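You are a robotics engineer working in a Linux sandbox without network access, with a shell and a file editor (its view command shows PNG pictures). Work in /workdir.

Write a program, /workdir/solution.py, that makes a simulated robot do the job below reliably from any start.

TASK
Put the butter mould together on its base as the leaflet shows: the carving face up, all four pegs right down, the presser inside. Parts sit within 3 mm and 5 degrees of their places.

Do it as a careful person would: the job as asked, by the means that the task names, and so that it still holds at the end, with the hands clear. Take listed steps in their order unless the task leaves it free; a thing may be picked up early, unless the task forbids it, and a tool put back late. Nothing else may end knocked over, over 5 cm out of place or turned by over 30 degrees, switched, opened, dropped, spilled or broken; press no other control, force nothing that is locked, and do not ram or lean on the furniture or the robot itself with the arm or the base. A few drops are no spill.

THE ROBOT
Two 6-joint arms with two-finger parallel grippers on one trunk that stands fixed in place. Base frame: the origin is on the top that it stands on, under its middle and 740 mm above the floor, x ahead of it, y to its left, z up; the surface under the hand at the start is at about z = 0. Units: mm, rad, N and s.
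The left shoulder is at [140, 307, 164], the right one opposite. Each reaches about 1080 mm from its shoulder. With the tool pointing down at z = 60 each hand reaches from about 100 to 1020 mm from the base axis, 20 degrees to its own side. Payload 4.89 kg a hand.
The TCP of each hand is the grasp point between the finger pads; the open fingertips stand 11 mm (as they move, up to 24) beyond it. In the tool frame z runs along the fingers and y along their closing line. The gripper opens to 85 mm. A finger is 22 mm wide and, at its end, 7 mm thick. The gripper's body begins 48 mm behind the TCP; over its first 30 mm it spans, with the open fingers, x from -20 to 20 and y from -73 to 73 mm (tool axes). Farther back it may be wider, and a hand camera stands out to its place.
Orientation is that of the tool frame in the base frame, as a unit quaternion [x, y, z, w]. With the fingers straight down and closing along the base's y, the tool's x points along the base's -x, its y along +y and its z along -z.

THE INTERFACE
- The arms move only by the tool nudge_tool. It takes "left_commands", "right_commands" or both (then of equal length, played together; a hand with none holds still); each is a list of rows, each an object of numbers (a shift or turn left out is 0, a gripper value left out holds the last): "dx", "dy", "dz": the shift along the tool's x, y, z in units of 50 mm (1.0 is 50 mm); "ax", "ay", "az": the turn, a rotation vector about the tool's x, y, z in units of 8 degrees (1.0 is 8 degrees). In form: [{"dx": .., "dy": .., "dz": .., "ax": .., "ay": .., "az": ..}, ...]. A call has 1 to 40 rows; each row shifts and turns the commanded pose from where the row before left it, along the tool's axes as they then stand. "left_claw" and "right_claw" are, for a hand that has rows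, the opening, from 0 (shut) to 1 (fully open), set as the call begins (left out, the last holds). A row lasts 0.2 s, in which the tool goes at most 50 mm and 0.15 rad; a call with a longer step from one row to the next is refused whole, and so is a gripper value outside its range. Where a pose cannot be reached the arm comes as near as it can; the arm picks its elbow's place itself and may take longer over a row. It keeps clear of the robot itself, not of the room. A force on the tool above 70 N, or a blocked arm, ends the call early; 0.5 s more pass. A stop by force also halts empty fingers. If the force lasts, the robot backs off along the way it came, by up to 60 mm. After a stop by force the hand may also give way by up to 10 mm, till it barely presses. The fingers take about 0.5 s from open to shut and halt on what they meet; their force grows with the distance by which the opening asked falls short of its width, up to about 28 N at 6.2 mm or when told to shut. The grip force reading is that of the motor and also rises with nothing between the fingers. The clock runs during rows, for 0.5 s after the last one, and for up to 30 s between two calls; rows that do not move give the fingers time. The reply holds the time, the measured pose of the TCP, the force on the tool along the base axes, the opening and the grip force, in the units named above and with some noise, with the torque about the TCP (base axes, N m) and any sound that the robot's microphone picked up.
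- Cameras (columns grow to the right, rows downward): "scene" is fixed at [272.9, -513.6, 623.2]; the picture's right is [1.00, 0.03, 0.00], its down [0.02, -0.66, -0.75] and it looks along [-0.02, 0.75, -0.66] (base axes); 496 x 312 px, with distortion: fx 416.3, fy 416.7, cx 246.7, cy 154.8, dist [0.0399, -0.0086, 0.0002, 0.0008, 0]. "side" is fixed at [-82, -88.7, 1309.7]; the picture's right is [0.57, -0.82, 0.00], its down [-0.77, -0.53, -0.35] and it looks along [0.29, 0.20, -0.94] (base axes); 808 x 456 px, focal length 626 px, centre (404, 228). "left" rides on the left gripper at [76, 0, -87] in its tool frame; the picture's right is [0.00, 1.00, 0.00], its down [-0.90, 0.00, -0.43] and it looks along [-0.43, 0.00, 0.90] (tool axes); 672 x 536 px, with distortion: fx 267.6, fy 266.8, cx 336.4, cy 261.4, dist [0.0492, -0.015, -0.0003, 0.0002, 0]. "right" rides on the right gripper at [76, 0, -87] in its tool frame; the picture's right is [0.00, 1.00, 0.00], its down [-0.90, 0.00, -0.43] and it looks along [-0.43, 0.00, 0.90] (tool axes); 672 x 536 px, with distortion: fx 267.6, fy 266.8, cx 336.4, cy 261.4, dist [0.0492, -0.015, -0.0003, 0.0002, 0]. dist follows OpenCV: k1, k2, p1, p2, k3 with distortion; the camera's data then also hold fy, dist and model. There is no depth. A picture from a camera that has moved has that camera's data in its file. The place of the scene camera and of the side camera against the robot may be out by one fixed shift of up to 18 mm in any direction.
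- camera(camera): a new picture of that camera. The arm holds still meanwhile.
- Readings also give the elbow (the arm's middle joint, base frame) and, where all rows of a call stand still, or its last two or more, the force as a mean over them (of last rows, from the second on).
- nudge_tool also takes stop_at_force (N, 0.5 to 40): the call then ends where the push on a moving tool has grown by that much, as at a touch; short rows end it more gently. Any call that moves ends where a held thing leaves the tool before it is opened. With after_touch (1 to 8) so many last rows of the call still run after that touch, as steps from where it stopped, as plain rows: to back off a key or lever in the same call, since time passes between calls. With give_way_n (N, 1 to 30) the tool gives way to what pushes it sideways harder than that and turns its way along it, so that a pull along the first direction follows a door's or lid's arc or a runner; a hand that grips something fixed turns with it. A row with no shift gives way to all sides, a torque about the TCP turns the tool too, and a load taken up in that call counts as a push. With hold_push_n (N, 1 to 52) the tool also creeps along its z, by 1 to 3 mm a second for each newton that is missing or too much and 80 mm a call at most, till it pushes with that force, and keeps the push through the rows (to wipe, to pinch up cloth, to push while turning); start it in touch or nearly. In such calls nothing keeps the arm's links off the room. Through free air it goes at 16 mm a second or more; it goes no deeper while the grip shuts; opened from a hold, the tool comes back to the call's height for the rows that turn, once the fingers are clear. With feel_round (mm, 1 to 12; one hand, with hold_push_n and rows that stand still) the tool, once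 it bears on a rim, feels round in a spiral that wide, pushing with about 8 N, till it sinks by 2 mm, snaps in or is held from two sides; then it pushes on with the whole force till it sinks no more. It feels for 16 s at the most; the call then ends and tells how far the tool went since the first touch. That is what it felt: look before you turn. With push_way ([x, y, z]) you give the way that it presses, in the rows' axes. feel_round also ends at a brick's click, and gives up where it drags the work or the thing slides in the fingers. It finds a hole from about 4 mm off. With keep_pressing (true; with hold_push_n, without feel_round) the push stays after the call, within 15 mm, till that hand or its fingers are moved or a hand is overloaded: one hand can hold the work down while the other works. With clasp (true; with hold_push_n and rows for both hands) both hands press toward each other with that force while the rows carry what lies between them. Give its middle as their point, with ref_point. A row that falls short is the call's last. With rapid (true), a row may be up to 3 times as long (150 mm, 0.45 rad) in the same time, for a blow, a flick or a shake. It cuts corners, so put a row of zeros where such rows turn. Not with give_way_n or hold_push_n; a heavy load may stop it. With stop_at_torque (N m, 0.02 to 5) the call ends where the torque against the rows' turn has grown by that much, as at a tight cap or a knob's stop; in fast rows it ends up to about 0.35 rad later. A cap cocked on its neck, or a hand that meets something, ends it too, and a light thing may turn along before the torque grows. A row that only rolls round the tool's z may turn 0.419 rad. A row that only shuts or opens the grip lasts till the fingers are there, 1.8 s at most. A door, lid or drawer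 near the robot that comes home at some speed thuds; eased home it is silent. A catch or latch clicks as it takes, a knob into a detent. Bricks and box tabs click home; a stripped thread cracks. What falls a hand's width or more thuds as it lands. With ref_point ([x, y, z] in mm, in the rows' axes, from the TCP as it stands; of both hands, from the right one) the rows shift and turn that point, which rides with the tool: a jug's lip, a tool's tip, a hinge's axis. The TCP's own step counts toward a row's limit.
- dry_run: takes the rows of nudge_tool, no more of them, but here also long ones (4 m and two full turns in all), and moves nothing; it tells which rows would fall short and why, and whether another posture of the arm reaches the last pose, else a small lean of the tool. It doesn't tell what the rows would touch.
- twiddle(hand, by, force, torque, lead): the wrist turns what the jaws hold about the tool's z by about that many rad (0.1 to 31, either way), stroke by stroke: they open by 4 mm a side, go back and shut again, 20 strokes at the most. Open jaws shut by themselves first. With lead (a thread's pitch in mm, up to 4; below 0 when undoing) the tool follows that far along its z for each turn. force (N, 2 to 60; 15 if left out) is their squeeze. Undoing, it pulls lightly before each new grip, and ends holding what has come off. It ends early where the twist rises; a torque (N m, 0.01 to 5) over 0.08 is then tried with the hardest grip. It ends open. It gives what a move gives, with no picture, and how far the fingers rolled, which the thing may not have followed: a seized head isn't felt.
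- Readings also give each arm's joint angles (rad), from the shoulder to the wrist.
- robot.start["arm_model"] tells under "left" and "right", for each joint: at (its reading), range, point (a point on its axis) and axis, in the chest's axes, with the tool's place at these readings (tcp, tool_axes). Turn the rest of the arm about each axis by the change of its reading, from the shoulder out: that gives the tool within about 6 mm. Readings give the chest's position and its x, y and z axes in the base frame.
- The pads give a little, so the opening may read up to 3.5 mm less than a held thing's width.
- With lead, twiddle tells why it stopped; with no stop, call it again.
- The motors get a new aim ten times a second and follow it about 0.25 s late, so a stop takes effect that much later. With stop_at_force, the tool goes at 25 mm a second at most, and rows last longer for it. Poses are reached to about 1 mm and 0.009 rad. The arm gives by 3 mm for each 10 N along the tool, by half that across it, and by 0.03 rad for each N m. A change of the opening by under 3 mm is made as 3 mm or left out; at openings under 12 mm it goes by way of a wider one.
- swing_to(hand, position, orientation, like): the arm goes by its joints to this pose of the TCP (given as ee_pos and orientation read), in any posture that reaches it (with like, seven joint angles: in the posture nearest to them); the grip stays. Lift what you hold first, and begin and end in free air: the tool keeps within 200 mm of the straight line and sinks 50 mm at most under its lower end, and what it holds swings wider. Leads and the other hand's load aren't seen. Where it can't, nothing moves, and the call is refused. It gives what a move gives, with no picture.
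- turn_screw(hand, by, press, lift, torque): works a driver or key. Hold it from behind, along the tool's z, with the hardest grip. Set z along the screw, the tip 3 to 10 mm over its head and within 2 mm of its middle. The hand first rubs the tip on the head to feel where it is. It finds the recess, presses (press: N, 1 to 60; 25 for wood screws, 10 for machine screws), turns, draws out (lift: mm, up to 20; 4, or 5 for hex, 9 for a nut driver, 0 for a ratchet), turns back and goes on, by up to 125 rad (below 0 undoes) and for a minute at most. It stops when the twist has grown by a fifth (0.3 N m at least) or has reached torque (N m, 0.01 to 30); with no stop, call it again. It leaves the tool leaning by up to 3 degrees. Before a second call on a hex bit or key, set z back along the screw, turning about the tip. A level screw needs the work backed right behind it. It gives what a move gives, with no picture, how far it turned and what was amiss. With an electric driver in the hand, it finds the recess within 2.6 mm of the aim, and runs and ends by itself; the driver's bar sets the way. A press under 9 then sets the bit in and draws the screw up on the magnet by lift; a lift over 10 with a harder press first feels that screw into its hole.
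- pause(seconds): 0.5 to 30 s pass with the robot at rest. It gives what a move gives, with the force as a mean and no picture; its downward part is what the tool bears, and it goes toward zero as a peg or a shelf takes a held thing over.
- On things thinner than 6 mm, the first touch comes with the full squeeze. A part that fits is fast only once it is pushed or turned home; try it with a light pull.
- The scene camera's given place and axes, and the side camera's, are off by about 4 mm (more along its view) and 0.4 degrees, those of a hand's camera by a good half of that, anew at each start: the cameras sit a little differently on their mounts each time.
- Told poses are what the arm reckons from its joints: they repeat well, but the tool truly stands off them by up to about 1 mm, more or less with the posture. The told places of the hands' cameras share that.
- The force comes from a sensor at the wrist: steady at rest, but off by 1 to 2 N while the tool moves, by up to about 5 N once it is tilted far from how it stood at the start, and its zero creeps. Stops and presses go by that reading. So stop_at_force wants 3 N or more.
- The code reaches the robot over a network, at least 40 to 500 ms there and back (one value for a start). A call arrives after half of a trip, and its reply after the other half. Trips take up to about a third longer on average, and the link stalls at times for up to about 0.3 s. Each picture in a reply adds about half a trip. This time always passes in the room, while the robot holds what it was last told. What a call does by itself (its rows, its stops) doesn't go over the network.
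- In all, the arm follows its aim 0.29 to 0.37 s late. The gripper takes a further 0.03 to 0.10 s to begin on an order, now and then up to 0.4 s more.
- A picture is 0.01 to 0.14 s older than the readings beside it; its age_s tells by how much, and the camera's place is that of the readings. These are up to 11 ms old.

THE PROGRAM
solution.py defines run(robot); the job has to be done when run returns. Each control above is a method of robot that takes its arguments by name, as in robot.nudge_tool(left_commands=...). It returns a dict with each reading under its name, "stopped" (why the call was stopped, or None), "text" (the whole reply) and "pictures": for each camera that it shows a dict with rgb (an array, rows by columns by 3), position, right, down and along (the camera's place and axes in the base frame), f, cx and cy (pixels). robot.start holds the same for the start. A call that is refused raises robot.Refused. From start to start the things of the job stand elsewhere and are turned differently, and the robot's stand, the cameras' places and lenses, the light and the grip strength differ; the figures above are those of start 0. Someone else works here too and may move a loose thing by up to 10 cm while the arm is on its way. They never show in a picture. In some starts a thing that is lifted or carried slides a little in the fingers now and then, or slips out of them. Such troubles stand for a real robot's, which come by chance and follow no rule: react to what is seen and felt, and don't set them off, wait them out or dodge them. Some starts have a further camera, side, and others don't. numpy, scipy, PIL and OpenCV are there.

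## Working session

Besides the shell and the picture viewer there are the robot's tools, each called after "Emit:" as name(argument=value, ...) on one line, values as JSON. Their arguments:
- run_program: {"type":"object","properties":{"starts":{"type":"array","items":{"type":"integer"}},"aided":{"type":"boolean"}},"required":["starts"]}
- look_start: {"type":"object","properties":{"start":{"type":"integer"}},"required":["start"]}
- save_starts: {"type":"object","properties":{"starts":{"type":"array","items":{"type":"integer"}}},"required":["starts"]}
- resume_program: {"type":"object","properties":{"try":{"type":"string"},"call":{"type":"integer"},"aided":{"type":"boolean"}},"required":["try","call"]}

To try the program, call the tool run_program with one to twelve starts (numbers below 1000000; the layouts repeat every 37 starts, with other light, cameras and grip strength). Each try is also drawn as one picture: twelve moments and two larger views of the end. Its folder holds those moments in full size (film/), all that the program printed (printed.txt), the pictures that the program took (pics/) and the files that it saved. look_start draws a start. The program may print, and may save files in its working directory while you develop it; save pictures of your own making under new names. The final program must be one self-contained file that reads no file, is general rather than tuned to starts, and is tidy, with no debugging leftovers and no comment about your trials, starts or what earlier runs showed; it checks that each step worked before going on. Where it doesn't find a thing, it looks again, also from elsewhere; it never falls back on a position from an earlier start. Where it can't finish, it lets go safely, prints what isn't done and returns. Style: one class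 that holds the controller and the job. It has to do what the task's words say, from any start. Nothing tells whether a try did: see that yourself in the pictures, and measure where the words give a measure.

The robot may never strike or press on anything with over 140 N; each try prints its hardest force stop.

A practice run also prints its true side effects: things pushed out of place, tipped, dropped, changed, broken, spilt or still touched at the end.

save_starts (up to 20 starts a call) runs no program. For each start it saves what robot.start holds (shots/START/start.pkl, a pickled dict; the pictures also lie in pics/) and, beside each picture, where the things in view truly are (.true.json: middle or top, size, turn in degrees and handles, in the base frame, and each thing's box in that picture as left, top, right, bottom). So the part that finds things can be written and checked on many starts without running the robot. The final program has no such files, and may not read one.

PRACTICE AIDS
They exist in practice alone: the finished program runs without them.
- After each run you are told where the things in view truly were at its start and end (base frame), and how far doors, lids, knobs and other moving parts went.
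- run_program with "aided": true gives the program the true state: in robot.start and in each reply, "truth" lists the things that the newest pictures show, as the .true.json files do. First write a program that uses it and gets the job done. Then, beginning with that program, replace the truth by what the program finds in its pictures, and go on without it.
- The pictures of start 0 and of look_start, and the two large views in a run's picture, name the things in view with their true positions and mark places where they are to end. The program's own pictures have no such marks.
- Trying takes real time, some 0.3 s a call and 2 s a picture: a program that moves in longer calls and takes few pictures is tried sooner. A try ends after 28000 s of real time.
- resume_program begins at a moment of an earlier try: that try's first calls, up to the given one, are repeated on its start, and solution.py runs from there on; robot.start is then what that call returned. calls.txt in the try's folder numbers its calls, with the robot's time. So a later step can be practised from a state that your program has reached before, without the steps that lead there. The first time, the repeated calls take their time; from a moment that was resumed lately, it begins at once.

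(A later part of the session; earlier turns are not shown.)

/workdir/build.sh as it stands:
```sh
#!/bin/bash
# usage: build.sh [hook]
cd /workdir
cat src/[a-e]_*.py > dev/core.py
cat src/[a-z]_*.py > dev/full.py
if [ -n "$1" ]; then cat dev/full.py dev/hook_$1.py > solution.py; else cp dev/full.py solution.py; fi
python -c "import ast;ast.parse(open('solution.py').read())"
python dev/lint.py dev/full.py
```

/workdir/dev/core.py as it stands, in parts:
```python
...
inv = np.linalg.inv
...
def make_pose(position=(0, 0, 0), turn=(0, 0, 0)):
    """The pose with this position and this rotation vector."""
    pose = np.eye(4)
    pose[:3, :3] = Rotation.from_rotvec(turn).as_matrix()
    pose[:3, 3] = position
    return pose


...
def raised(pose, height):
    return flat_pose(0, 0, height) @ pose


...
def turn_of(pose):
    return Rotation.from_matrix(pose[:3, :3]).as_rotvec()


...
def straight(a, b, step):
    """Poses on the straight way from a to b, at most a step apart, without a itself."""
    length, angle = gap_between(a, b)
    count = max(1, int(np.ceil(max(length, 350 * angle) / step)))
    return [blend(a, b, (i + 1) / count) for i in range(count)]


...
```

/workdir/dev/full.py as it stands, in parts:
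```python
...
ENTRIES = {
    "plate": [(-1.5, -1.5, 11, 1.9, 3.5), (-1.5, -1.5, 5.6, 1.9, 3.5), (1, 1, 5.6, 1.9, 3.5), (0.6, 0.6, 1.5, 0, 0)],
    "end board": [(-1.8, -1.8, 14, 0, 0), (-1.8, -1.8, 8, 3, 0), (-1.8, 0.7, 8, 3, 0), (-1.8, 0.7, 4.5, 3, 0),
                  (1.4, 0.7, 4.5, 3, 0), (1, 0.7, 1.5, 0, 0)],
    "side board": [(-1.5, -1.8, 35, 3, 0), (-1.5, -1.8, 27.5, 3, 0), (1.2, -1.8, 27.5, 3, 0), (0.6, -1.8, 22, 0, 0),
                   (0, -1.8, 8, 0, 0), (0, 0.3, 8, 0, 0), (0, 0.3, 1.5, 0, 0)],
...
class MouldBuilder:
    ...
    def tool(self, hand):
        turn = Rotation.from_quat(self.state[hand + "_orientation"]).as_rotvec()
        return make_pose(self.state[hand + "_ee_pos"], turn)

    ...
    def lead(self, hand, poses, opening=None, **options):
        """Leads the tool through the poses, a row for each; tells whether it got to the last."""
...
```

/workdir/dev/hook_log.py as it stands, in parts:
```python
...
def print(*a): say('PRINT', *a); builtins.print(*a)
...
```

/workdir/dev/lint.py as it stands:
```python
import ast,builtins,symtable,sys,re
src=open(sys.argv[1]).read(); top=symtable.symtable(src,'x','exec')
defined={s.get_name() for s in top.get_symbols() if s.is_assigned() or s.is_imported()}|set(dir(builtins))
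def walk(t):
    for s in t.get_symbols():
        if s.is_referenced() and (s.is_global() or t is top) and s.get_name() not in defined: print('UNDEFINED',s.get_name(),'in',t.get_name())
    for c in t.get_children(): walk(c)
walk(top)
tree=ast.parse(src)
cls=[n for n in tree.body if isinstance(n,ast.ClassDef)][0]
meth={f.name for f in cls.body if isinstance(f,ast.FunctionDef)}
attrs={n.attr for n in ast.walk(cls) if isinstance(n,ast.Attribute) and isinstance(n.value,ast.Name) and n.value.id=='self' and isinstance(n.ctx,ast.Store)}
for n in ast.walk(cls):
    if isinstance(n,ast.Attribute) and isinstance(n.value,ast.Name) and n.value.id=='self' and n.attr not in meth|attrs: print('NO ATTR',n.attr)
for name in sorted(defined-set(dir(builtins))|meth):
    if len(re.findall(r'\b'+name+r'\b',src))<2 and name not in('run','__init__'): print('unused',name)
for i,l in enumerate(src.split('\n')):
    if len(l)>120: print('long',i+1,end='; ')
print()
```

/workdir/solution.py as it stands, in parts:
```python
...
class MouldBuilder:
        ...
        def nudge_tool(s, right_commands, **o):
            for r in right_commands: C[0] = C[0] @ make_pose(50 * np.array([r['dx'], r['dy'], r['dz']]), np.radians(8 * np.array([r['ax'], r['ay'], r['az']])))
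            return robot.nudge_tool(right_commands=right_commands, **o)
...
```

```bash
cd /workdir && cat runs/033_start105/log.txt
```

```text
54 T-goal [ 0.65 -0.12 -0.01] [-0.2   0.37 -0.12] T-C [ 0.65 -0.12 -0.01] [-0.2   0.37 -0.12] 
46.4 T-goal [-0.51  0.8   0.19] [ 0.14  0.05 -0.19] T-C [0.12 0.63 0.19] [-0.06  0.42 -0.31] 
46.4 T-goal [ 0.79 -0.2  -0.15] [-0.19 -0.26  0.39] T-C [ 0.9   0.42 -0.16] [-0.25  0.16  0.08] 
42 T-goal [-0.62 -0.81  1.39] [ 0.49  0.01 -0.  ] T-C [ 0.25 -0.42  1.36] [0.24 0.16 0.1 ] 
37 T-goal [ 0.18 -0.19  1.5 ] [-0.16 -0.    0.  ] T-C [ 0.46 -0.62  1.47] [0.07 0.16 0.11] 
54 T-goal [ 0.92 -0.    2.98] [-0.41 -0.19 -0.1 ] T-C [ 1.35 -0.56  2.95] [-0.33 -0.02 -0.01] 
46.4 T-goal [0.27 0.41 2.78] [-0.09  0.3  -0.13] T-C [ 1.57 -0.15  2.76] [-0.42  0.27 -0.14] 
46.4 T-goal [-0.24  0.51  3.3 ] [ 0.25 -0.01  0.12] T-C [1.34 0.35 3.31] [-0.17  0.26 -0.02] 
42 T-goal [ 0.33 -2.51  4.41] [ 0.01 -0.16  0.32] T-C [ 1.66 -2.17  4.36] [-0.17  0.1   0.32] 
37 T-goal [ 0.88 -0.69  4.5 ] [-0.    0.   -0.16] T-C [ 2.54 -2.87  4.45] [-0.17  0.1   0.15] 
54 T-goal [-0.25 -0.7   5.58] [-0.09  0.35 -0.11] T-C [ 2.35 -3.56  5.49] [-0.26  0.44  0.04] 
46.4 T-goal [ 0.6  -0.08  5.28] [ 0.24  0.03 -0.12] T-C [ 2.92 -3.7   5.19] [-0.02  0.47 -0.09] 
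46.4 T-goal [-0.5  -0.08  5.87] [-0.07 -0.3  -0.14] T-C [ 2.41 -3.78  5.75] [-0.1   0.17 -0.23] 
42 T-goal [-0.02 -0.85  6.8 ] [0.07 0.57 0.33] T-C [ 2.41 -4.68  6.72] [-0.03  0.71  0.09] 
37 T-goal [-0.52 -0.49  7.1 ] [-0. -0.  0.] T-C [ 1.89 -5.23  7.01] [-0.04  0.71  0.09] 
```

```bash
cd /workdir && cat > dev/hook_drift.py <<'EOF'

def run(robot):
    np.set_printoptions(suppress=True, precision=2, linewidth=200)
    m = MouldBuilder.__new__(MouldBuilder); m.state = robot.start; h = 'right'; m.load = {}
    f = open('log.txt', 'w')
    m.aim = {h: m.tool(h)}; m.robot = robot
    grip = make_pose((0, 0, 116), (0, np.pi, 0)); target = raised(m.tool(h) @ grip, -66 + 45)
    for rebase, step, o in (0, 1, dict(stop_at_force=5)), (0, 1, {}), (1, 1, {}), (0, 4, dict(stop_at_force=5)), (1, 4, dict(stop_at_force=5)):
        m.aim = {h: m.tool(h)}; print(rebase, step, o, file=f)
        for corner in np.array([(1, 1), (-1, 1)]):
            for x, y, z, pitch, roll in ENTRIES['presser']:
                lean = np.radians((-corner[1] * roll, corner[0] * pitch, 0))
                goal = target @ make_pose((*(corner * (x, y)), z), lean) @ inv(grip)
                if rebase: m.aim[h] = raised(m.tool(h), m.aim[h][2, 3] - m.tool(h)[2, 3])
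                m.lead(h, straight(m.aim[h], goal, step), **o); T = m.tool(h)
                print('   ', z, 'T-goal', T[:3, 3] - goal[:3, 3], np.degrees(turn_of(inv(goal) @ T)), m.state['stopped'] or '', file=f, flush=True)
    print(m.state['text'], file=f)
EOF
./build.sh drift
```

```text
(no output)
```

Emit:
resume_program(try="031_start105", call=270, aided=true)

```text
start 105: the program ran to its end; ended at 702 s after 50 calls; force stops 0; side effects: bm presser is still touched; picture: runs/034_start105/film.png
truly, at the start (base frame, mm): mould base middle [301.0, -127.0, 13.0], turned 93.0 degrees; carved plate middle [110.0, -89.0, 7.0], turned 127.0 degrees; end board middle [55.0, -226.0, 28.0], turned -153.0 degrees; side board middle [236.0, 142.0, 28.0], turned -17.0 degrees; end board middle [164.0, -226.0, 28.0], turned -64.0 degrees; side board middle [598.0, 9.0, 28.0], turned -13.0 degrees; corner peg middle [453.0, -250.0, 49.0], turned -97.0 degrees; corner peg middle [447.0, -300.0, 49.0], turned -97.0 degrees; corner peg middle [441.0, -349.0, 49.0], turned -97.0 degrees; corner peg middle [435.0, -399.0, 49.0], turned -97.0 degrees; butter presser middle [343.0, -480.0, 42.0], turned -90.0 degrees; buttermilk basin middle [650.0, -610.0, 43.0], turned -90.0 degrees; leaflet middle [630.0, -247.0, 133.0], turned -89.0 degrees; peg block middle [444.0, -324.0, 18.0], turned -97.0 degrees; chicory canister middle [690.0, -930.0, 67.0], turned -82.0 degrees
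truly, at the end (base frame, mm): mould base middle [299.0, -126.0, 13.0], turned 92.0 degrees; carved plate middle [299.0, -126.0, 25.0], turned 92.0 degrees; end board middle [296.0, -62.0, 50.0], turned -178.0 degrees; side board middle [337.0, -123.0, 50.0], turned 93.0 degrees; end board middle [302.0, -188.0, 50.0], turned 3.0 degrees; side board middle [261.0, -127.0, 50.0], turned 93.0 degrees; corner peg middle [340.0, -186.0, 53.0], turned 91.0 degrees; corner peg middle [258.0, -64.0, 53.0], turned -147.0 degrees; corner peg middle [334.0, -60.0, 53.0], turned 152.0 degrees; corner peg middle [265.0, -190.0, 53.0], turned -58.0 degrees; butter presser middle [300.0, -125.0, 157.0], turned -88.0 degrees; peg block middle [444.0, -324.0, 18.0], turned -96.0 degrees; leaflet middle [630.0, -247.0, 133.0], turned -89.0 degrees
```

```bash
cd /workdir && cut -c1-200 runs/034_start105/log.txt; tail -5 runs/034_start105/calls.txt | cut -c1-400
```

```text
0 1 {'stop_at_force': 5}
    54 T-goal [ 0.55  0.48 -0.91] [-0.12  0.29 -0.12] 
    46.4 T-goal [ 0.49  0.1  -0.51] [-0.12  0.29 -0.12] 
    46.4 T-goal [-0.61 -0.1   0.25] [-0.12  0.29 -0.12] 
    42 T-goal [ 0.48 -0.91  0.99] [-0.17  0.16  0.  ] 
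    37 T-goal [ 0.48 -1.19  1.1 ] [-0.33  0.16  0.  ] 
    54 T-goal [ 1.52 -0.7   1.78] [-0.41 -0.04 -0.19] 
    46.4 T-goal [ 1.27 -0.69  2.18] [-0.41 -0.04 -0.19] 
    46.4 T-goal [ 1.46 -0.49  3.  ] [-0.41 -0.04 -0.19] 
    42 T-goal [1.73 0.59 3.31] [-0.33  0.32  0.  ] 
    37 T-goal [1.38 0.31 3.8 ] [-0.33  0.32  0.  ] 
0 1 {}
    54 T-goal [-1.45  0.18  0.59] [ 0.22 -0.03 -0.18] 
    46.4 T-goal [-1.41 -0.1   1.39] [ 0.22 -0.19 -0.09] 
    46.4 T-goal [-0.91 -0.4   1.75] [ 0.22 -0.02 -0.02] 
    42 T-goal [-0.22 -1.41  2.19] [ 0.33 -0.48 -0.  ] 
    37 T-goal [-0.32 -1.79  2.5 ] [ 0.33 -0.48 -0.  ] 
    54 T-goal [ 0.12 -1.1   3.58] [ 0.33 -0.26 -0.04] 
    46.4 T-goal [-0.03 -1.29  4.48] [ 0.33 -0.26 -0.04] 
    46.4 T-goal [ 0.36 -0.49  3.5 ] [ 0.33 -0.26 -0.04] 
    42 T-goal [0.63 0.39 5.01] [ 0.09 -0.4  -0.  ] 
    37 T-goal [0.68 0.01 5.  ] [ 0.25 -0.4  -0.  ] 
1 1 {}
    54 T-goal [ 0.35  0.08 -0.51] [ 0.05 -0.03 -0.02] 
    46.4 T-goal [ 0.09 -0.1  -0.21] [ 0.05 -0.03 -0.02] 
    46.4 T-goal [-0.11  0.2  -0.15] [ 0.05 -0.03 -0.02] 
    42 T-goal [ 0.28 -2.11  0.79] [-0.01  0.32  0.  ] 
    37 T-goal [0.18 0.21 0.9 ] [-0.32 -0.01  0.  ] 
    54 T-goal [0.42 0.7  0.88] [ 0.16 -0.27 -0.2 ] 
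    46.4 T-goal [0.37 0.41 1.28] [ 0.18 -0.25  0.29] 
    46.4 T-goal [0.46 0.61 1.4 ] [-0.17  0.05 -0.2 ] 
    42 T-goal [0.13 0.59 2.41] [-0.16 -0.    0.32] 
    37 T-goal [-0.52 -0.19  3.4 ] [-0.08 -0.08 -0.16] 
0 4 {'stop_at_force': 5}
    54 T-goal [ 0.05 -0.22 -0.81] [ 0.37 -0.01  0.31] 
    46.4 T-goal [ 0.49  0.3  -0.81] [ 0.29 -0.09  0.23] 
    46.4 T-goal [ 0.49  0.6  -0.45] [ 0.29 -0.09  0.23] 
    42 T-goal [ 0.08 -0.31 -0.21] [0.49 0.01 0.32] 
    37 T-goal [ 0.48 -0.49 -0.8 ] [0.49 0.01 0.32] 
    54 T-goal [ 0.62 -0.   -0.72] [0.   0.07 0.2 ] 
    46.4 T-goal [ 0.47 -0.19 -0.42] [0.   0.07 0.2 ] 
    46.4 T-goal [ 0.66  0.11 -0.4 ] [0.   0.07 0.2 ] 
    42 T-goal [-0.27  0.29 -1.09] [0.41 0.09 0.32] 
    37 T-goal [-0.12  0.41 -0.6 ] [0.41 0.09 0.32] 
1 4 {'stop_at_force': 5}
    54 T-goal [ 0.65  0.08 -0.11] [-0.02  0.05 -0.19] 
    46.4 T-goal [-0.01 -0.8   0.39] [-0.02  0.05 -0.19] 
    46.4 T-goal [-0.41 -0.1  -0.35] [-0.02  0.05 -0.19] 
    42 T-goal [ 0.18  0.69 -0.61] [ 0.01 -0.16  0.32] 
    37 T-goal [ 0.48 -0.39 -0.4 ] [ 0.01 -0.16  0.32] 
    54 T-goal [ 0.02  0.2  -0.32] [-0.26  0.28 -0.37] 
    46.4 T-goal [-0.23  0.01 -0.32] [ 0.07 -0.03 -0.36] 
    46.4 T-goal [-0.24  0.51 -0.6 ] [0.17 0.07 0.12] 
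    42 T-goal [ 0.13 -0.61 -0.49] [-0.08 -0.08  0.32] 
    37 T-goal [-0.32  0.21  0.  ] [-0.08 -0.08 -0.16] 
t: 702.4
left_ee_pos: [232.1, 404.4, 695.8]
left_orientation: [-0.391, 0.921, 0.0, -0.002]
left_ft_force: [0.8, 0.7, 0.1]
left_wrist_torque: [-0.08, 0.08, 0.02]
left_width: 21.6
left_grasp_force: 0.1
left_joint angles: [-0.796, -0.298, 0.0, 0.651, 0.349, 1.573, 0.005]
left_elbow: [-22.0, 326.0, 570.0]
right_ee_pos: [300.1, -125.6, 198.5]
right_orientation: [0.722, -0.692, -0.007, -0.002]
right_ft_force: [0.0, -0.5, -0.4]
right_wrist_torque: [0.08, -0.01, 0.01]
right_width: 31.9
right_grasp_force: 26.9
right_joint angles: [0.515, -0.274, 0.0, 2.19, 1.916, 1.555, -1.1]
right_elbow: [-43.9, -470.9, 573.1]
right joints allow a turn about the tool's z of: [4.014, -1.92]
chest position: [-0.0, 0.0, 164.0]
chest axes: [[1.0, 0.0, 0.0], [0.0, 1.0, 0.0], [0.0, 0.0, 1.0]]
316 696.7 s nudge_tool
317 697.8 s nudge_tool
318 698.7 s nudge_tool
319 701.2 s nudge_tool
320 702.4 s nudge_tool
```

```bash
cd /workdir && cat > dev/hook_drift.py <<'EOF'

DIG = [3]
def rows_along(start, poses):
    rows = []
    for pose in poses:
        step = inv(start) @ pose
        values = np.round(np.r_[step[:3, 3] / 50, np.degrees(turn_of(step)) / 8], DIG[0])
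        start = start @ make_pose(50 * values[:3], np.radians(8 * values[3:]))
        rows.append(dict(zip(("dx", "dy", "dz", "ax", "ay", "az"), map(float, values))))
    return rows
def run(robot):
    np.set_printoptions(suppress=True, precision=2, linewidth=200)
    m = MouldBuilder.__new__(MouldBuilder); m.state = robot.start; h = 'right'; m.load = {}
    f = open('log.txt', 'w')
    m.aim = {h: m.tool(h)}; m.robot = robot
    grip = make_pose((0, 0, 116), (0, np.pi, 0)); target = raised(m.tool(h) @ grip, -66 + 45)
    for dig in 3, 2:
        DIG[0] = dig
        m.aim = {h: m.tool(h)}; print(dig, file=f)
        for corner in np.array([(1, 1), (-1, 1)]):
            for x, y, z, pitch, roll in ENTRIES['presser']:
                lean = np.radians((-corner[1] * roll, corner[0] * pitch, 0))
                goal = target @ make_pose((*(corner * (x, y)), z), lean) @ inv(grip)
                m.lead(h, straight(m.aim[h], goal, 1), stop_at_force=5); T = m.tool(h)
                print('   ', z, 'T-goal', T[:3, 3] - goal[:3, 3], np.degrees(turn_of(inv(goal) @ T)), m.state['stopped'] or '', file=f, flush=True)
    for v in 0.0004, 0.0008, 0.0014, 0.0026, 0.004, 0.006, -0.0004, -0.0008, -0.0014, -0.0026, -0.004, -0.006:
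        z = m.tool(h)[2, 3]; m.state = robot.nudge_tool(right_commands=[dict(dz=v, dx=0.02 * (-1) ** i) for i in range(40)])
        print(v, 'asked %.2f' % (-2000 * v), 'got %.2f' % (m.tool(h)[2, 3] - z), file=f, flush=True)
EOF
./build.sh drift
```

```text
(no output)
```

Emit:
resume_program(try="031_start105", call=270, aided=true)

```text
start 105: the program ran to its end; ended at 731 s after 32 calls; force stops 0; side effects: bm presser is still touched; picture: runs/035_start105/film.png
truly, at the start (base frame, mm): mould base middle [301.0, -127.0, 13.0], turned 93.0 degrees; carved plate middle [110.0, -89.0, 7.0], turned 127.0 degrees; end board middle [55.0, -226.0, 28.0], turned -153.0 degrees; side board middle [236.0, 142.0, 28.0], turned -17.0 degrees; end board middle [164.0, -226.0, 28.0], turned -64.0 degrees; side board middle [598.0, 9.0, 28.0], turned -13.0 degrees; corner peg middle [453.0, -250.0, 49.0], turned -97.0 degrees; corner peg middle [447.0, -300.0, 49.0], turned -97.0 degrees; corner peg middle [441.0, -349.0, 49.0], turned -97.0 degrees; corner peg middle [435.0, -399.0, 49.0], turned -97.0 degrees; butter presser middle [343.0, -480.0, 42.0], turned -90.0 degrees; buttermilk basin middle [650.0, -610.0, 43.0], turned -90.0 degrees; leaflet middle [630.0, -247.0, 133.0], turned -89.0 degrees; peg block middle [444.0, -324.0, 18.0], turned -97.0 degrees; chicory canister middle [690.0, -930.0, 67.0], turned -82.0 degrees
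truly, at the end (base frame, mm): mould base middle [299.0, -126.0, 13.0], turned 92.0 degrees; carved plate middle [299.0, -126.0, 25.0], turned 92.0 degrees; end board middle [296.0, -62.0, 50.0], turned -178.0 degrees; side board middle [337.0, -123.0, 50.0], turned 93.0 degrees; end board middle [302.0, -188.0, 50.0], turned 3.0 degrees; side board middle [261.0, -127.0, 50.0], turned 93.0 degrees; corner peg middle [340.0, -186.0, 53.0], turned 91.0 degrees; corner peg middle [258.0, -64.0, 53.0], turned -147.0 degrees; corner peg middle [334.0, -60.0, 53.0], turned 152.0 degrees; corner peg middle [265.0, -190.0, 53.0], turned -58.0 degrees; butter presser middle [301.0, -126.0, 157.0], turned -88.0 degrees; peg block middle [444.0, -324.0, 18.0], turned -96.0 degrees; leaflet middle [630.0, -247.0, 133.0], turned -89.0 degrees
```

```bash
cd /workdir && cut -c1-200 runs/035_start105/log.txt
```

```text
3
    54 T-goal [ 0.35  0.38 -0.71] [-0.12  0.29 -0.12] 
    46.4 T-goal [ 0.69  0.3  -0.61] [-0.12  0.29 -0.12] 
    46.4 T-goal [ 0.39  0.7  -0.45] [-0.12  0.29 -0.12] 
    42 T-goal [-0.12  1.79  0.89] [ 0.   -0.16 -0.  ] 
    37 T-goal [0.58 1.91 0.4 ] [-0.08 -0.08 -0.16] 
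    54 T-goal [ 0.42  2.3  -0.32] [ 0.08 -0.02 -0.12] 
    46.4 T-goal [ 0.17  2.11 -0.42] [ 0.08 -0.02 -0.12] 
    46.4 T-goal [-0.14  2.01 -0.1 ] [ 0.08 -0.02 -0.12] 
    42 T-goal [0.13 0.99 0.61] [-0.16 -0.    0.  ] 
    37 T-goal [-0.32  0.51  0.5 ] [-0.16 -0.    0.  ] 
2
    54 T-goal [0.45 0.18 0.09] [-0.27  0.13 -0.11] 
    46.4 T-goal [ 0.59 -0.   -0.31] [-0.27  0.13 -0.11] 
    46.4 T-goal [ 0.89 -0.5   0.15] [-0.27  0.13 -0.11] 
    42 T-goal [ 0.78 -0.41  0.19] [ 0.32  0.01 -0.  ] 
    37 T-goal [ 0.38 -0.39  0.4 ] [ 0.32  0.01 -0.  ] 
    54 T-goal [ 1.42 -0.2  -0.22] [-0.33  0.05 -0.11] 
    46.4 T-goal [ 0.67 -0.29  0.48] [-0.33  0.05 -0.11] 
    46.4 T-goal [ 0.76 -0.09  0.9 ] [-0.33  0.05 -0.11] 
    42 T-goal [ 1.23 -0.21  0.61] [ 0.32  0.01 -0.  ] 
    37 T-goal [ 1.08 -0.39  0.6 ] [ 0.32  0.01 -0.  ] 
0.0004 asked -0.80 got -0.30
0.0008 asked -1.60 got 0.00
0.0014 asked -2.80 got -3.60
0.0026 asked -5.20 got -4.30
0.004 asked -8.00 got -7.60
0.006 asked -12.00 got -12.10
-0.0004 asked 0.80 got -0.30
-0.0008 asked 1.60 got 0.00
-0.0014 asked 2.80 got 3.80
-0.0026 asked 5.20 got 4.70
-0.004 asked 8.00 got 7.40
-0.006 asked 12.00 got 11.80
```

```bash
cd /workdir && cat build.sh && wc -l src/* && cat src/c_arms.py
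```

```text
#!/bin/bash
# usage: build.sh [hook]
cd /workdir
cat src/[a-e]_*.py > dev/core.py
cat src/[a-z]_*.py > dev/full.py
if [ -n "$1" ]; then cat dev/full.py dev/hook_$1.py > solution.py; else cp dev/full.py solution.py; fi
python -c "import ast;ast.parse(open('solution.py').read())"
python dev/lint.py dev/full.py
   89 src/a_geometry.py
  214 src/b_parts.py
  206 src/c_arms.py
  219 src/d_vision.py
  212 src/e_search.py
  154 src/e_zgrasps.py
  213 src/f_motion.py
  251 src/g_seeing.py
  291 src/h_job.py
 1849 total

# ---------------------------------------------------------------------------------------------
# The arms: kinematics and a body of capsules. The left arm is the mirror image of the right.

HANDS = ("left", "right")
OTHER = {"left": "right", "right": "left"}
MIRROR = {"left": np.array([1.0, -1.0, 1.0]), "right": np.ones(3)}
SHOULDER = np.array([60.0, -420.0, 164.0])
UPPER_ARM, FOREARM, SIDE_STEP, WRIST_STEP, TOOL_LENGTH = 425.0, 392.0, 134.0, 100.0, 242.0
JOINT_LOW = np.array([-2.9, -1.5, 0.3, -1.0, 0.5, -3.0])
JOINT_HIGH = np.array([2.9, 1.9, 2.8, 3.6, 2.6, 3.0])
JOINT_LEVER = np.array([800.0, 800.0, 550.0, 350.0, 300.0, 130.0])
FULL_OPENING = 85.0

LINK_RADII = np.array([60, 60, 50, 55, 38, 40, 40, 40, 38, 20, 20, 15, 12.0])
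GUARD_RADII = LINK_RADII + [20, 20, 22, 44, 20, 20, 20, 20, 20, 20, 20, 20, 20]
COLUMN, SHOULDER_LINK, UPPER_LINK, FORE_LINK, WRIST_LINKS, HAND_LINKS = 0, 1, 2, 4, (5, 6, 7), range(8, 13)
HAND_CAPSULES = np.array([[(0, 0, -140), (0, 0, -85)], [(80, -5, -98), (80, 5, -98)],
                          [(0, -55, -60), (0, 55, -60)], [(0, -58, -25), (0, 58, -25)],
                          [(0, -45, 5), (0, 45, 5)]], float)
MAST = np.array([[(0, 0, 100), (-190, 0, 1000)], [(0, 0, 0), (0, 0, 20)], [(-85, 0, 100), (45, 0, 100)]], float)
MAST_RADII = np.array([17.0, 50.0, 30.0])
BRACKET = box((-114, 76), 31, (88, 113))
OWN_PAIRS = np.array(
    [(a, b, 45) for a in WRIST_LINKS for b in (COLUMN, SHOULDER_LINK, UPPER_LINK)]
    + [(a, b, 35) for a in HAND_LINKS for b in (COLUMN, SHOULDER_LINK, UPPER_LINK)]
    + [(a, FORE_LINK, 15) for a in HAND_LINKS])
PARKS = grid((-0.8, -1.57, 0.0, -2.2, -2.8, 0.8, 1.6, 2.4), [-0.3], [0.65], [0.35], [np.pi / 2], [0])
TRAVEL_GAP = 15.0


def arm_body(hand, joints):
    """The tool poses and the links' end points for rows of six joint angles."""
    turn, lift, bend, wrist, swing, roll = np.atleast_2d(joints).T[:, :, None]
    out = np.hstack([np.cos(turn), np.sin(turn), 0 * turn])
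    side = np.cross(UP, out)
    upper = np.sin(lift) * out + np.cos(lift) * UP
    fore = np.sin(lift + bend) * out + np.cos(lift + bend) * UP
    step = np.cos(lift + bend - wrist) * out - np.sin(lift + bend - wrist) * UP
    z = np.cos(swing) * side + np.sin(swing) * np.cross(side, step)
    x = -np.cos(roll) * step - np.sin(roll) * np.cross(z, step)
    foot = SHOULDER + 0 * out
    elbow = foot + UPPER_ARM * upper
    first = elbow + FOREARM * fore
    second = first + SIDE_STEP * side
    third = second + WRIST_STEP * step
    links = np.array([
        (foot - 160 * UP, foot + 20 * UP), (foot + 38 * side, foot + 158 * side),
        (foot + 138 * side - 40 * upper, foot + 138 * side + 400 * upper), (elbow + 27 * side, elbow + 147 * side),
        (elbow + 7 * side + 10 * fore, first + 7 * side), (first - 13 * side, first + 127 * side),
        (second - 10 * step, second + 110 * step), (third - 20 * z, third + 100 * z)])
    mirror = MIRROR[hand]
    tools = np.tile(np.eye(4), (len(x), 1, 1))
    tools[:, :3] = np.stack([x * mirror, np.cross(z * mirror, x * mirror), z * mirror,
                             (third + TOOL_LENGTH * z) * mirror], axis=2)
    hand_links = ride(tools, HAND_CAPSULES.reshape(-1, 3)).reshape(len(x), -1, 2, 3)
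    return tools, np.concatenate([links.transpose(2, 0, 1, 3) * mirror, hand_links], axis=1)


def ride(tools, points):
    """Points of the tool frame in the base frame, for each of many tool poses."""
    return points @ tools[:, :3, :3].transpose(0, 2, 1) + tools[:, None, :3, 3]


def solve_arm(hand, pose):
    """The elbow-up joint angles for a tool pose; not numbers where it is out of reach."""
    x, z, place = (pose[:3, i] * MIRROR[hand] for i in (0, 2, 3))
    wrist = place - TOOL_LENGTH * z - SHOULDER
    reach = norm(wrist[:2])
    if reach < SIDE_STEP + 15:
        return np.full(6, np.nan)
    turn = np.arctan2(wrist[1], wrist[0]) - np.arcsin(SIDE_STEP / reach)
    turn = (turn + np.pi) % (2 * np.pi) - np.pi
    out = np.array([np.cos(turn), np.sin(turn), 0])
    side = np.cross(UP, out)
    step = np.cross(z, side)
    step /= max(norm(step), 1e-9)
    ahead, above = (wrist - WRIST_STEP * step) @ np.c_[out, UP]
    cosine = (ahead ** 2 + above ** 2 - UPPER_ARM ** 2 - FOREARM ** 2) / (2 * UPPER_ARM * FOREARM)
    if abs(cosine) > 1:
        return np.full(6, np.nan)
    bend = np.arccos(cosine)
    lift = np.arctan2(ahead, above) - np.arctan2(FOREARM * np.sin(bend), UPPER_ARM + FOREARM * cosine)
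    return np.array([turn, lift, bend, lift + bend - np.arctan2(-step[2], step @ out),
                     np.arccos(z @ side), np.arctan2(np.cross(x, step) @ z, -x @ step)])


def segment_distance(first, second):
    """The distances between line segments, each given by its two end points."""
    u, v = first[..., 1, :] - first[..., 0, :], second[..., 1, :] - second[..., 0, :]
    w = first[..., 0, :] - second[..., 0, :]
    uu, uv, vv, uw, vw = ((a * b).sum(-1) for a, b in ((u, u), (u, v), (v, v), (u, w), (v, w)))
    s = np.clip((uv * vw - vv * uw) / np.maximum(uu * vv - uv * uv, 1e-6), 0, 1)
    t = np.clip((uv * s + vw) / np.maximum(vv, 1e-6), 0, 1)
    s = np.clip((uv * t - uw) / np.maximum(uu, 1e-6), 0, 1)
    return norm(w + s[..., None] * u - t[..., None] * v, axis=-1)


def capsule_gap(first, first_radii, second, second_radii):
    """For each of many sets of capsules, the least gap to one fixed set."""
    distances = segment_distance(first[:, :, None], second[None, None])
    return (distances - first_radii[:, None] - second_radii).min((1, 2))


def tip_reach(opening):
    """How far the fingertips stand beyond the TCP."""
    return np.sqrt(57.5 ** 2 - (opening / 2 - 5.5) ** 2) - 33


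def hand_balls(opening):
    """Rows of centre and radius that fill the gripper and its camera, in the tool frame."""
    tip, face = tip_reach(opening), opening / 2
    finger = np.vstack([
        grid((-8, 0, 8), [face + 3.5], [tip - 3.5], [3.5]),
        grid((-5, 5), [face + 6.5], tip - np.array([12, 22, 32]), [6.5]),
        grid((-6, 6), [face + 18], [tip - 46], [14]),
        grid((-5, 5), (32, 52), (-58, -80), [16])])
    body = [(0, 0, -70, 24), (0, 0, -110, 40), (76, 0, -98, 24), (50, 0, -105, 22), (-38, 0, -100, 20)]
    return np.vstack([finger, finger * [1, -1, 1, 1], body])


def body_gap(hand, joints, other_joints, balls):
    """For rows of joint angles, the room left beyond what the arm must keep from the robot."""
    joints = np.atleast_2d(joints)
    tools, links = arm_body(hand, joints)
    other = arm_body(OTHER[hand], other_joints)[1][0]
    a, b, keep = OWN_PAIRS.T
    own = (segment_distance(links[:, a], links[:, b]) - LINK_RADII[a] - LINK_RADII[b] - keep).min(1)
    centres = np.repeat(ride(tools, balls[:, :3])[:, :, None], 2, axis=2)
    near = [COLUMN, SHOULDER_LINK, UPPER_LINK]
    carried = segment_distance(centres[:, :, None], links[:, None, near]) - LINK_RADII[near] - balls[:, 3:]
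    lift, bend, wrist = joints[:, 1:4].T
    ahead = UPPER_ARM * np.sin(lift) + FOREARM * np.sin(lift + bend) + WRIST_STEP * np.cos(lift + bend - wrist)
    return np.min([
        own, carried.min((1, 2)) - 5, ahead - 65,
        capsule_gap(links[:, 1:], GUARD_RADII[1:], other, GUARD_RADII),
        capsule_gap(links[:, 1:], LINK_RADII[1:], MAST[:1], MAST_RADII[:1]) - 15,
        capsule_gap(centres, balls[:, 3], np.vstack([MAST[:2], other]), np.r_[MAST_RADII[:2], LINK_RADII]) - 5,
        500 * np.minimum(joints - JOINT_LOW, JOINT_HIGH - joints).min(1)], axis=0)


def room_gap(hand, joints, balls, boxes):
    """For rows of joint angles, the least gap to the boxes and the height of the lowest ball."""
    tools, links = arm_body(hand, joints)
    arm = slice(SHOULDER_LINK, HAND_LINKS[0])
    shares = np.linspace(0, 1, 8)[:, None]
    spine = links[:, arm, :1] * (1 - shares) + links[:, arm, 1:] * shares
    centres = ride(tools, balls[:, :3])
    arm_gap = (box_distance(spine, boxes).min(2) - LINK_RADII[arm]).min(1)
    hand_gap = (box_distance(centres, boxes) - balls[:, 3]).min(1)
    return np.minimum(arm_gap, hand_gap), (centres[..., 2] - balls[:, 3]).min(1)


def joint_line(start, goal, step=25.0):
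    count = int(np.abs(goal - start) @ JOINT_LEVER / step) + 2
    return np.linspace(start, goal, count)


def find_way(start, goal, spare):
    """Joint waypoints from start to goal along which spare(joints) stays positive, or None.

    An end that is tight already may be left or reached by a way that gets no tighter."""
    ends = np.array([start, goal])
    slack = np.minimum(spare(ends) - 1, 0)

    def is_open(a, b):
        joints = joint_line(a, b)
        away = np.abs(joints[:, None] - ends) @ JOINT_LEVER
        return np.all(spare(joints) >= (slack * (away < 300)).min(1))

    if is_open(start, goal):
        return [start, goal]
    random = np.random.default_rng(0)
    vias = start + random.uniform(-0.2, 1.2, (300, 1)) * (goal - start)
    vias[:, 0] += random.normal(0, 0.3, len(vias))
    vias[:, 1:3] += random.normal(-0.15, 0.35, (len(vias), 2))
    vias[:, 3], vias[:, 4] = vias[:, 1] + vias[:, 2], np.pi / 2
    nodes = np.vstack([ends, vias[spare(vias) > 10][:60]])
    lengths = np.abs(nodes[:, None] - nodes) @ JOINT_LEVER + 150
    checked = set()
    for _ in range(150):
        distance, before = dijkstra(lengths, indices=0, return_predecessors=True)
        if np.isinf(distance[1]):
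            break
        chain = [1]
        while chain[0]:
            chain.insert(0, before[chain[0]])
        for a, b in zip(chain, chain[1:]):
            if (a, b) not in checked and not is_open(nodes[a], nodes[b]):
                lengths[a, b] = lengths[b, a] = np.inf
                break
            checked.add((a, b))
        else:
            return list(nodes[chain])
    return None


def rows_along(start, poses):
    """The rows of nudge_tool that lead from one tool pose through the others."""
    rows = []
    for a, b in zip([start, *poses], poses):
        step = inv(a) @ b
        values = np.r_[step[:3, 3] / 50, np.degrees(turn_of(step)) / 8]
        rows.append(dict(zip(("dx", "dy", "dz", "ax", "ay", "az"), map(float, values))))
    return rows
```

```bash
cd /workdir && cat src/f_motion.py
```

```text
# ---------------------------------------------------------------------------------------------
# The controller and the job

THINGS = ["base", "peg block", "presser", "plate"] + 2 * ["side board"] + 2 * ["end board"] + 4 * ["peg"]
ORDER = ["plate", "end board", "side board", "peg", "presser"]
TABLE, BACK_WALL, UNSEEN = box(2000, 2000, (-50, 0)), box((690, 900), 2000, 2000), box((440, 900), 2000, (0, 275))
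# Views of the whole table for the right hand: x, y, z, yaw and pitch in degrees
TOUR = [(340, -380, 350, 90, 0), (330, -100, 350, 90, 10), (480, -150, 350, 170, -15),
        (230, -120, 350, 20, 0), (330, -330, 350, 0, 10), (200, -60, 380, 150, 5)]
# A part goes in with one corner first, which is then slid against the rim before the rest follows.
# Its waypoints: x and y toward that corner, height above the seat, pitch and roll in degrees.
ENTRIES = {
    "plate": [(-1.5, -1.5, 11, 1.9, 3.5), (-1.5, -1.5, 5.6, 1.9, 3.5), (1, 1, 5.6, 1.9, 3.5), (0.6, 0.6, 1.5, 0, 0)],
    "end board": [(-1.8, -1.8, 14, 0, 0), (-1.8, -1.8, 8, 3, 0), (-1.8, 0.7, 8, 3, 0), (-1.8, 0.7, 4.5, 3, 0),
                  (1.4, 0.7, 4.5, 3, 0), (1, 0.7, 1.5, 0, 0)],
    "side board": [(-1.5, -1.8, 35, 3, 0), (-1.5, -1.8, 27.5, 3, 0), (1.2, -1.8, 27.5, 3, 0), (0.6, -1.8, 22, 0, 0),
                   (0, -1.8, 8, 0, 0), (0, 0.3, 8, 0, 0), (0, 0.3, 1.5, 0, 0)],
    "peg": [(0, 0, 68, 0, 0), (0, 0, 43, 0, 0), (0, 0, 15, 0, 0)],
    "presser": [(-1.5, -1.5, 54, 2.8, 5), (-1.5, -1.5, 46.4, 2.8, 5), (1, 1, 46.4, 2.8, 5),
                (0.6, 0.6, 42, 0, 0), (0, 0, 37, 0, 0)],
}
HOME = (0, 0, -3.5, 0, 0)
# Spreads, about the tool's axes, of a part that was just gripped and of one that stayed put in the fingers
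GRIPPED, HELD = np.array([0.7, 0.4, 0.3, 0.01, 0.01, 0.005]), np.array([0.2, 0.2, 0.3, 0.005, 0.006, 0.005])
# A held part slides by its weight, and it turns between the pads where it meets something.
SLIDES = [(flat_pose(0, 0, drop), HELD * [1, 1, 10, 1, 0.7, 1], FINE) for drop in np.arange(-5, 13, 2.5)]
TURNS = [(make_pose(turn=(0, sign * angle, 0)), HELD * [1.5, 1, 1.5, 1, 8, 1], FINE)
         for angle in (0.03, 0.08, 0.14, 0.2) for sign in SIGNS]
# How far a part may have slipped in the fingers, the spreads for fitting it then, and in which ways it can slip
SLIP, LOOSE = np.array([4, 0, 12, 0.1, 0.8, 0.2]), np.array([2, 0, 3, 0.05, 0.06, 0.06])
FREEDOMS = {"presser": (1, 1, 1, 1, 1, 1), "peg": (0, 0, 1, 0, 1, 0)}
SEEN, SURE = 0.6, 0.78
TRIES, MOST_STEPS, MOST_TROUBLES = 9, 120, 24


class MouldBuilder:
    def __init__(self, robot):
        self.robot = robot
        self.state = robot.start
        self.aim = {hand: self.tool(hand) for hand in HANDS}
        self.mount = {hand: CAMERA_MOUNT.copy() for hand in HANDS}
        self.camera_bias = {
            hand: robot.start["pictures"][hand]["position"] - (self.tool(hand) @ CAMERA_MOUNT)[:3, 3]
            for hand in HANDS}
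        self.calibrated = False
        self.load = {hand: None for hand in HANDS}
        # A thing's pose is None while it is missing; its seat is its pose on the base once it is in place.
        self.things = [Record(kind=kind, pose=None, seat=None) for kind in THINGS]
        self.base, self.block = self.things[:2]
        self.leaflet = None
        # The map's cells without wooden things that have no part in the job
        self.uncluttered = 1
        links = arm_body("left", self.joints("left"))[1][0]
        self.wall = max(NEAREST_WALL, (links[:, :, 1].max(1) + LINK_RADII).max() + 20)
        self.focus = None
        self.reviews = 0
        self.caution = 0

    # Readings

    def tool(self, hand):
        turn = Rotation.from_quat(self.state[hand + "_orientation"]).as_rotvec()
        return make_pose(self.state[hand + "_ee_pos"], turn)

    def joints(self, hand):
        return np.delete(self.state[hand + "_joint angles"], 2)

    def opening(self, hand):
        return float(np.clip(self.state[hand + "_width"], 0, FULL_OPENING))

    def balls(self, hand):
        """The hand as it is now, with what it holds, in the tool frame."""
        load = self.load[hand]
        own = hand_balls(self.opening(hand))
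        return own if load is None else np.vstack([own, part_balls(load.kind, load.grip)])

    def standing(self, *left_out):
        """The things whose places are known and that no hand holds."""
        return [thing for thing in self.things
                if thing.pose is not None and not any(thing is other for other in (*left_out, *self.load.values()))]

    def obstacles(self, *left_out):
        room = [TABLE, BACK_WALL, BRACKET, box(2000, (self.wall, 2000), 2000)]
        return room + solid_of(self.standing(*left_out)) + (solid_of([self.leaflet]) if self.leaflet else [UNSEEN])

    def room(self, *left_out):
        """What a plan has to respect."""
        return Record(boxes=self.obstacles(*left_out),
                      leeway={hand: leeway(hand, self.joints(hand), self.obstacles()) for hand in HANDS})

    def look(self, hand):
        picture = self.robot.camera(camera=hand)["pictures"][hand]
        axes = Rotation.from_matrix(np.c_[picture["right"], picture["down"], picture["along"]])
        told = make_pose(picture["position"] - self.camera_bias[hand], axes.as_rotvec())
        tool = told @ inv(CAMERA_MOUNT)
        return prepare(Record(
            hand=hand, tool=tool, camera=tool @ self.mount[hand], rgb=np.asarray(picture["rgb"]),
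            focal=np.array([picture["f"], picture.get("fy", picture["f"])]),
            centre=np.array([picture["cx"], picture["cy"]]) - 0.5, dist=picture.get("dist", np.zeros(5)),
            opening=self.opening(hand), joints={h: self.joints(h) for h in HANDS}))

    # Moving

    def lead(self, hand, poses, opening=None, **options):
        """Leads the tool through the poses, a row for each; tells whether it got to the last."""
        if opening is not None:
            options[hand + "_claw"] = float(np.clip(opening / FULL_OPENING, 0, 1))
        for first in range(0, len(poses), 40):
            start, batch = self.aim[hand], poses[first:first + 40]
            # After a fast move the arm may need a rest to catch up with its aim.
            for rows in rows_along(start, batch), rows_along(start, 4 * [start]):
                self.state = self.robot.nudge_tool(**{hand + "_commands": rows}, **options)
                reached, stopped = self.tool(hand), self.state["stopped"] or ""
                length, angle = gap_between(batch[-1], reached)
                arrived = not stopped and length < 8 and angle < 0.04
                if arrived or stopped:
                    break
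            self.aim[hand] = batch[-1] if arrived else reached
            if "on the row's line" in stopped:
                passed = [pose for a, b in zip([start, *batch], batch) for pose in straight(a, b, 0.2)]
                self.aim[hand] = min(passed, key=lambda pose: norm((pose - reached)[:3, 3]))
            self.check_loads()
            if not arrived:
                return False
        return True

    def check_loads(self):
        for hand, part in self.load.items():
            if part is not None and self.opening(hand) < max(2.5, part.grasp.width - 6):
                self.focus = self.tool(hand)[:3, 3]
                self.load[hand] = part.pose = None
                raise RuntimeError(f"the {part.kind} slipped out of the {hand} hand")

    def glide(self, hand, poses):
        """Moves through free air, rests, and checks the reckoned aim against the readings."""
        if not self.lead(hand, poses + 2 * poses[-1:]):
            self.caution = min(self.caution + 10, 40)
            raise RuntimeError(f"the {hand} arm was stopped on its way")
        strayed = gap_between(self.aim[hand], self.tool(hand))[0] > 2.5
        self.aim[hand] = blend(self.aim[hand], self.tool(hand), 1.0 if strayed else 0.15)

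    def go(self, hand, *goals, step=20.0):
        self.glide(hand, [pose for a, b in zip([self.aim[hand], *goals], goals) for pose in straight(a, b, step)])

    def grope(self, hand, goal, step, force=5.0):
        """A slow, straight move that ends at a touch; tells whether the way was free.
        It makes up for what the arm has missed sideways so far."""
        self.aim[hand] = raised(self.tool(hand), self.aim[hand][2, 3] - self.tool(hand)[2, 3])
        return self.lead(hand, straight(self.aim[hand], goal, step), stop_at_force=force)

    def set_fingers(self, hand, opening):
        self.lead(hand, [self.aim[hand]] * 4, opening)

    def rise(self, hand):
        lacking = CRUISE_HEIGHT - bottom(placed(self.aim[hand], self.balls(hand)))
        if lacking > 2:
            self.go(hand, raised(self.aim[hand], lacking), step=15)

    def follow(self, hand, way):
        """Moves along joint waypoints in rows that are as long as is allowed."""
        poses = [self.aim[hand]]
        for a, b in zip(way, way[1:]):
            joints = joint_line(a, b, 10.0)
            tools, kept = arm_body(hand, joints)[0], 0
            for i in range(1, len(tools)):
                length, angle = gap_between(poses[-1], tools[i])
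                if length > 36 or angle > 0.1 or np.abs(joints[i] - joints[kept]).max() > 0.12 or i == len(tools) - 1:
                    poses += straight(poses[-1], tools[i], 49)
                    kept = i
            poses.append(poses[-1])
        self.glide(hand, poses[1:])

    def way_to(self, hand, goal, other_joints):
        """A way for the arm that stays at cruising height and clear of everything."""
        balls, boxes = self.balls(hand), self.obstacles()

        def spare(joints):
            gap, lowest = room_gap(hand, joints, balls, boxes)
            body = body_gap(hand, joints, other_joints, balls) - self.caution
            return np.min([body, gap - TRAVEL_GAP, lowest - CRUISE_HEIGHT + 5], axis=0)

        return find_way(self.joints(hand), goal, spare)

    def park(self, hand):
        ways = (self.way_to(hand, joints, self.joints(OTHER[hand])) for joints in self.room().leeway[hand].parks)
        way = next(filter(None, ways), None)
        if way:
            self.follow(hand, way)

    def travel(self, hand, path):
        """Brings the tool to the last pose of a path; tells whether there was a way.
        The other arm, if it is empty, first makes room for the whole path."""
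        other, balls, room = OTHER[hand], self.balls(hand), self.room()
        needed = np.array([solve_arm(hand, pose) for pose in path])
        if np.isnan(needed).any() or room_gap(hand, needed[-1], balls, room.boxes)[0] < 0:
            return False
        rests = [self.joints(other), *([] if self.load[other] else room.leeway[other].parks)]
        gaps = np.array([body_gap(hand, needed, rest, balls).min() for rest in rests])
        for index in np.argsort(-np.minimum(gaps, 10 + self.caution), kind="stable")[:np.sum(gaps > -2)]:
            aside = self.way_to(other, rests[index], self.joints(hand)) if index else []
            way = None if aside is None else self.way_to(hand, needed[-1], rests[index])
            if way:
                if aside:
                    self.follow(other, aside)
                self.follow(hand, way)
                return True
        return False

    def go_to(self, hand, path):
        if not self.travel(hand, path):
            raise RuntimeError(f"the {hand} arm finds no way")
```

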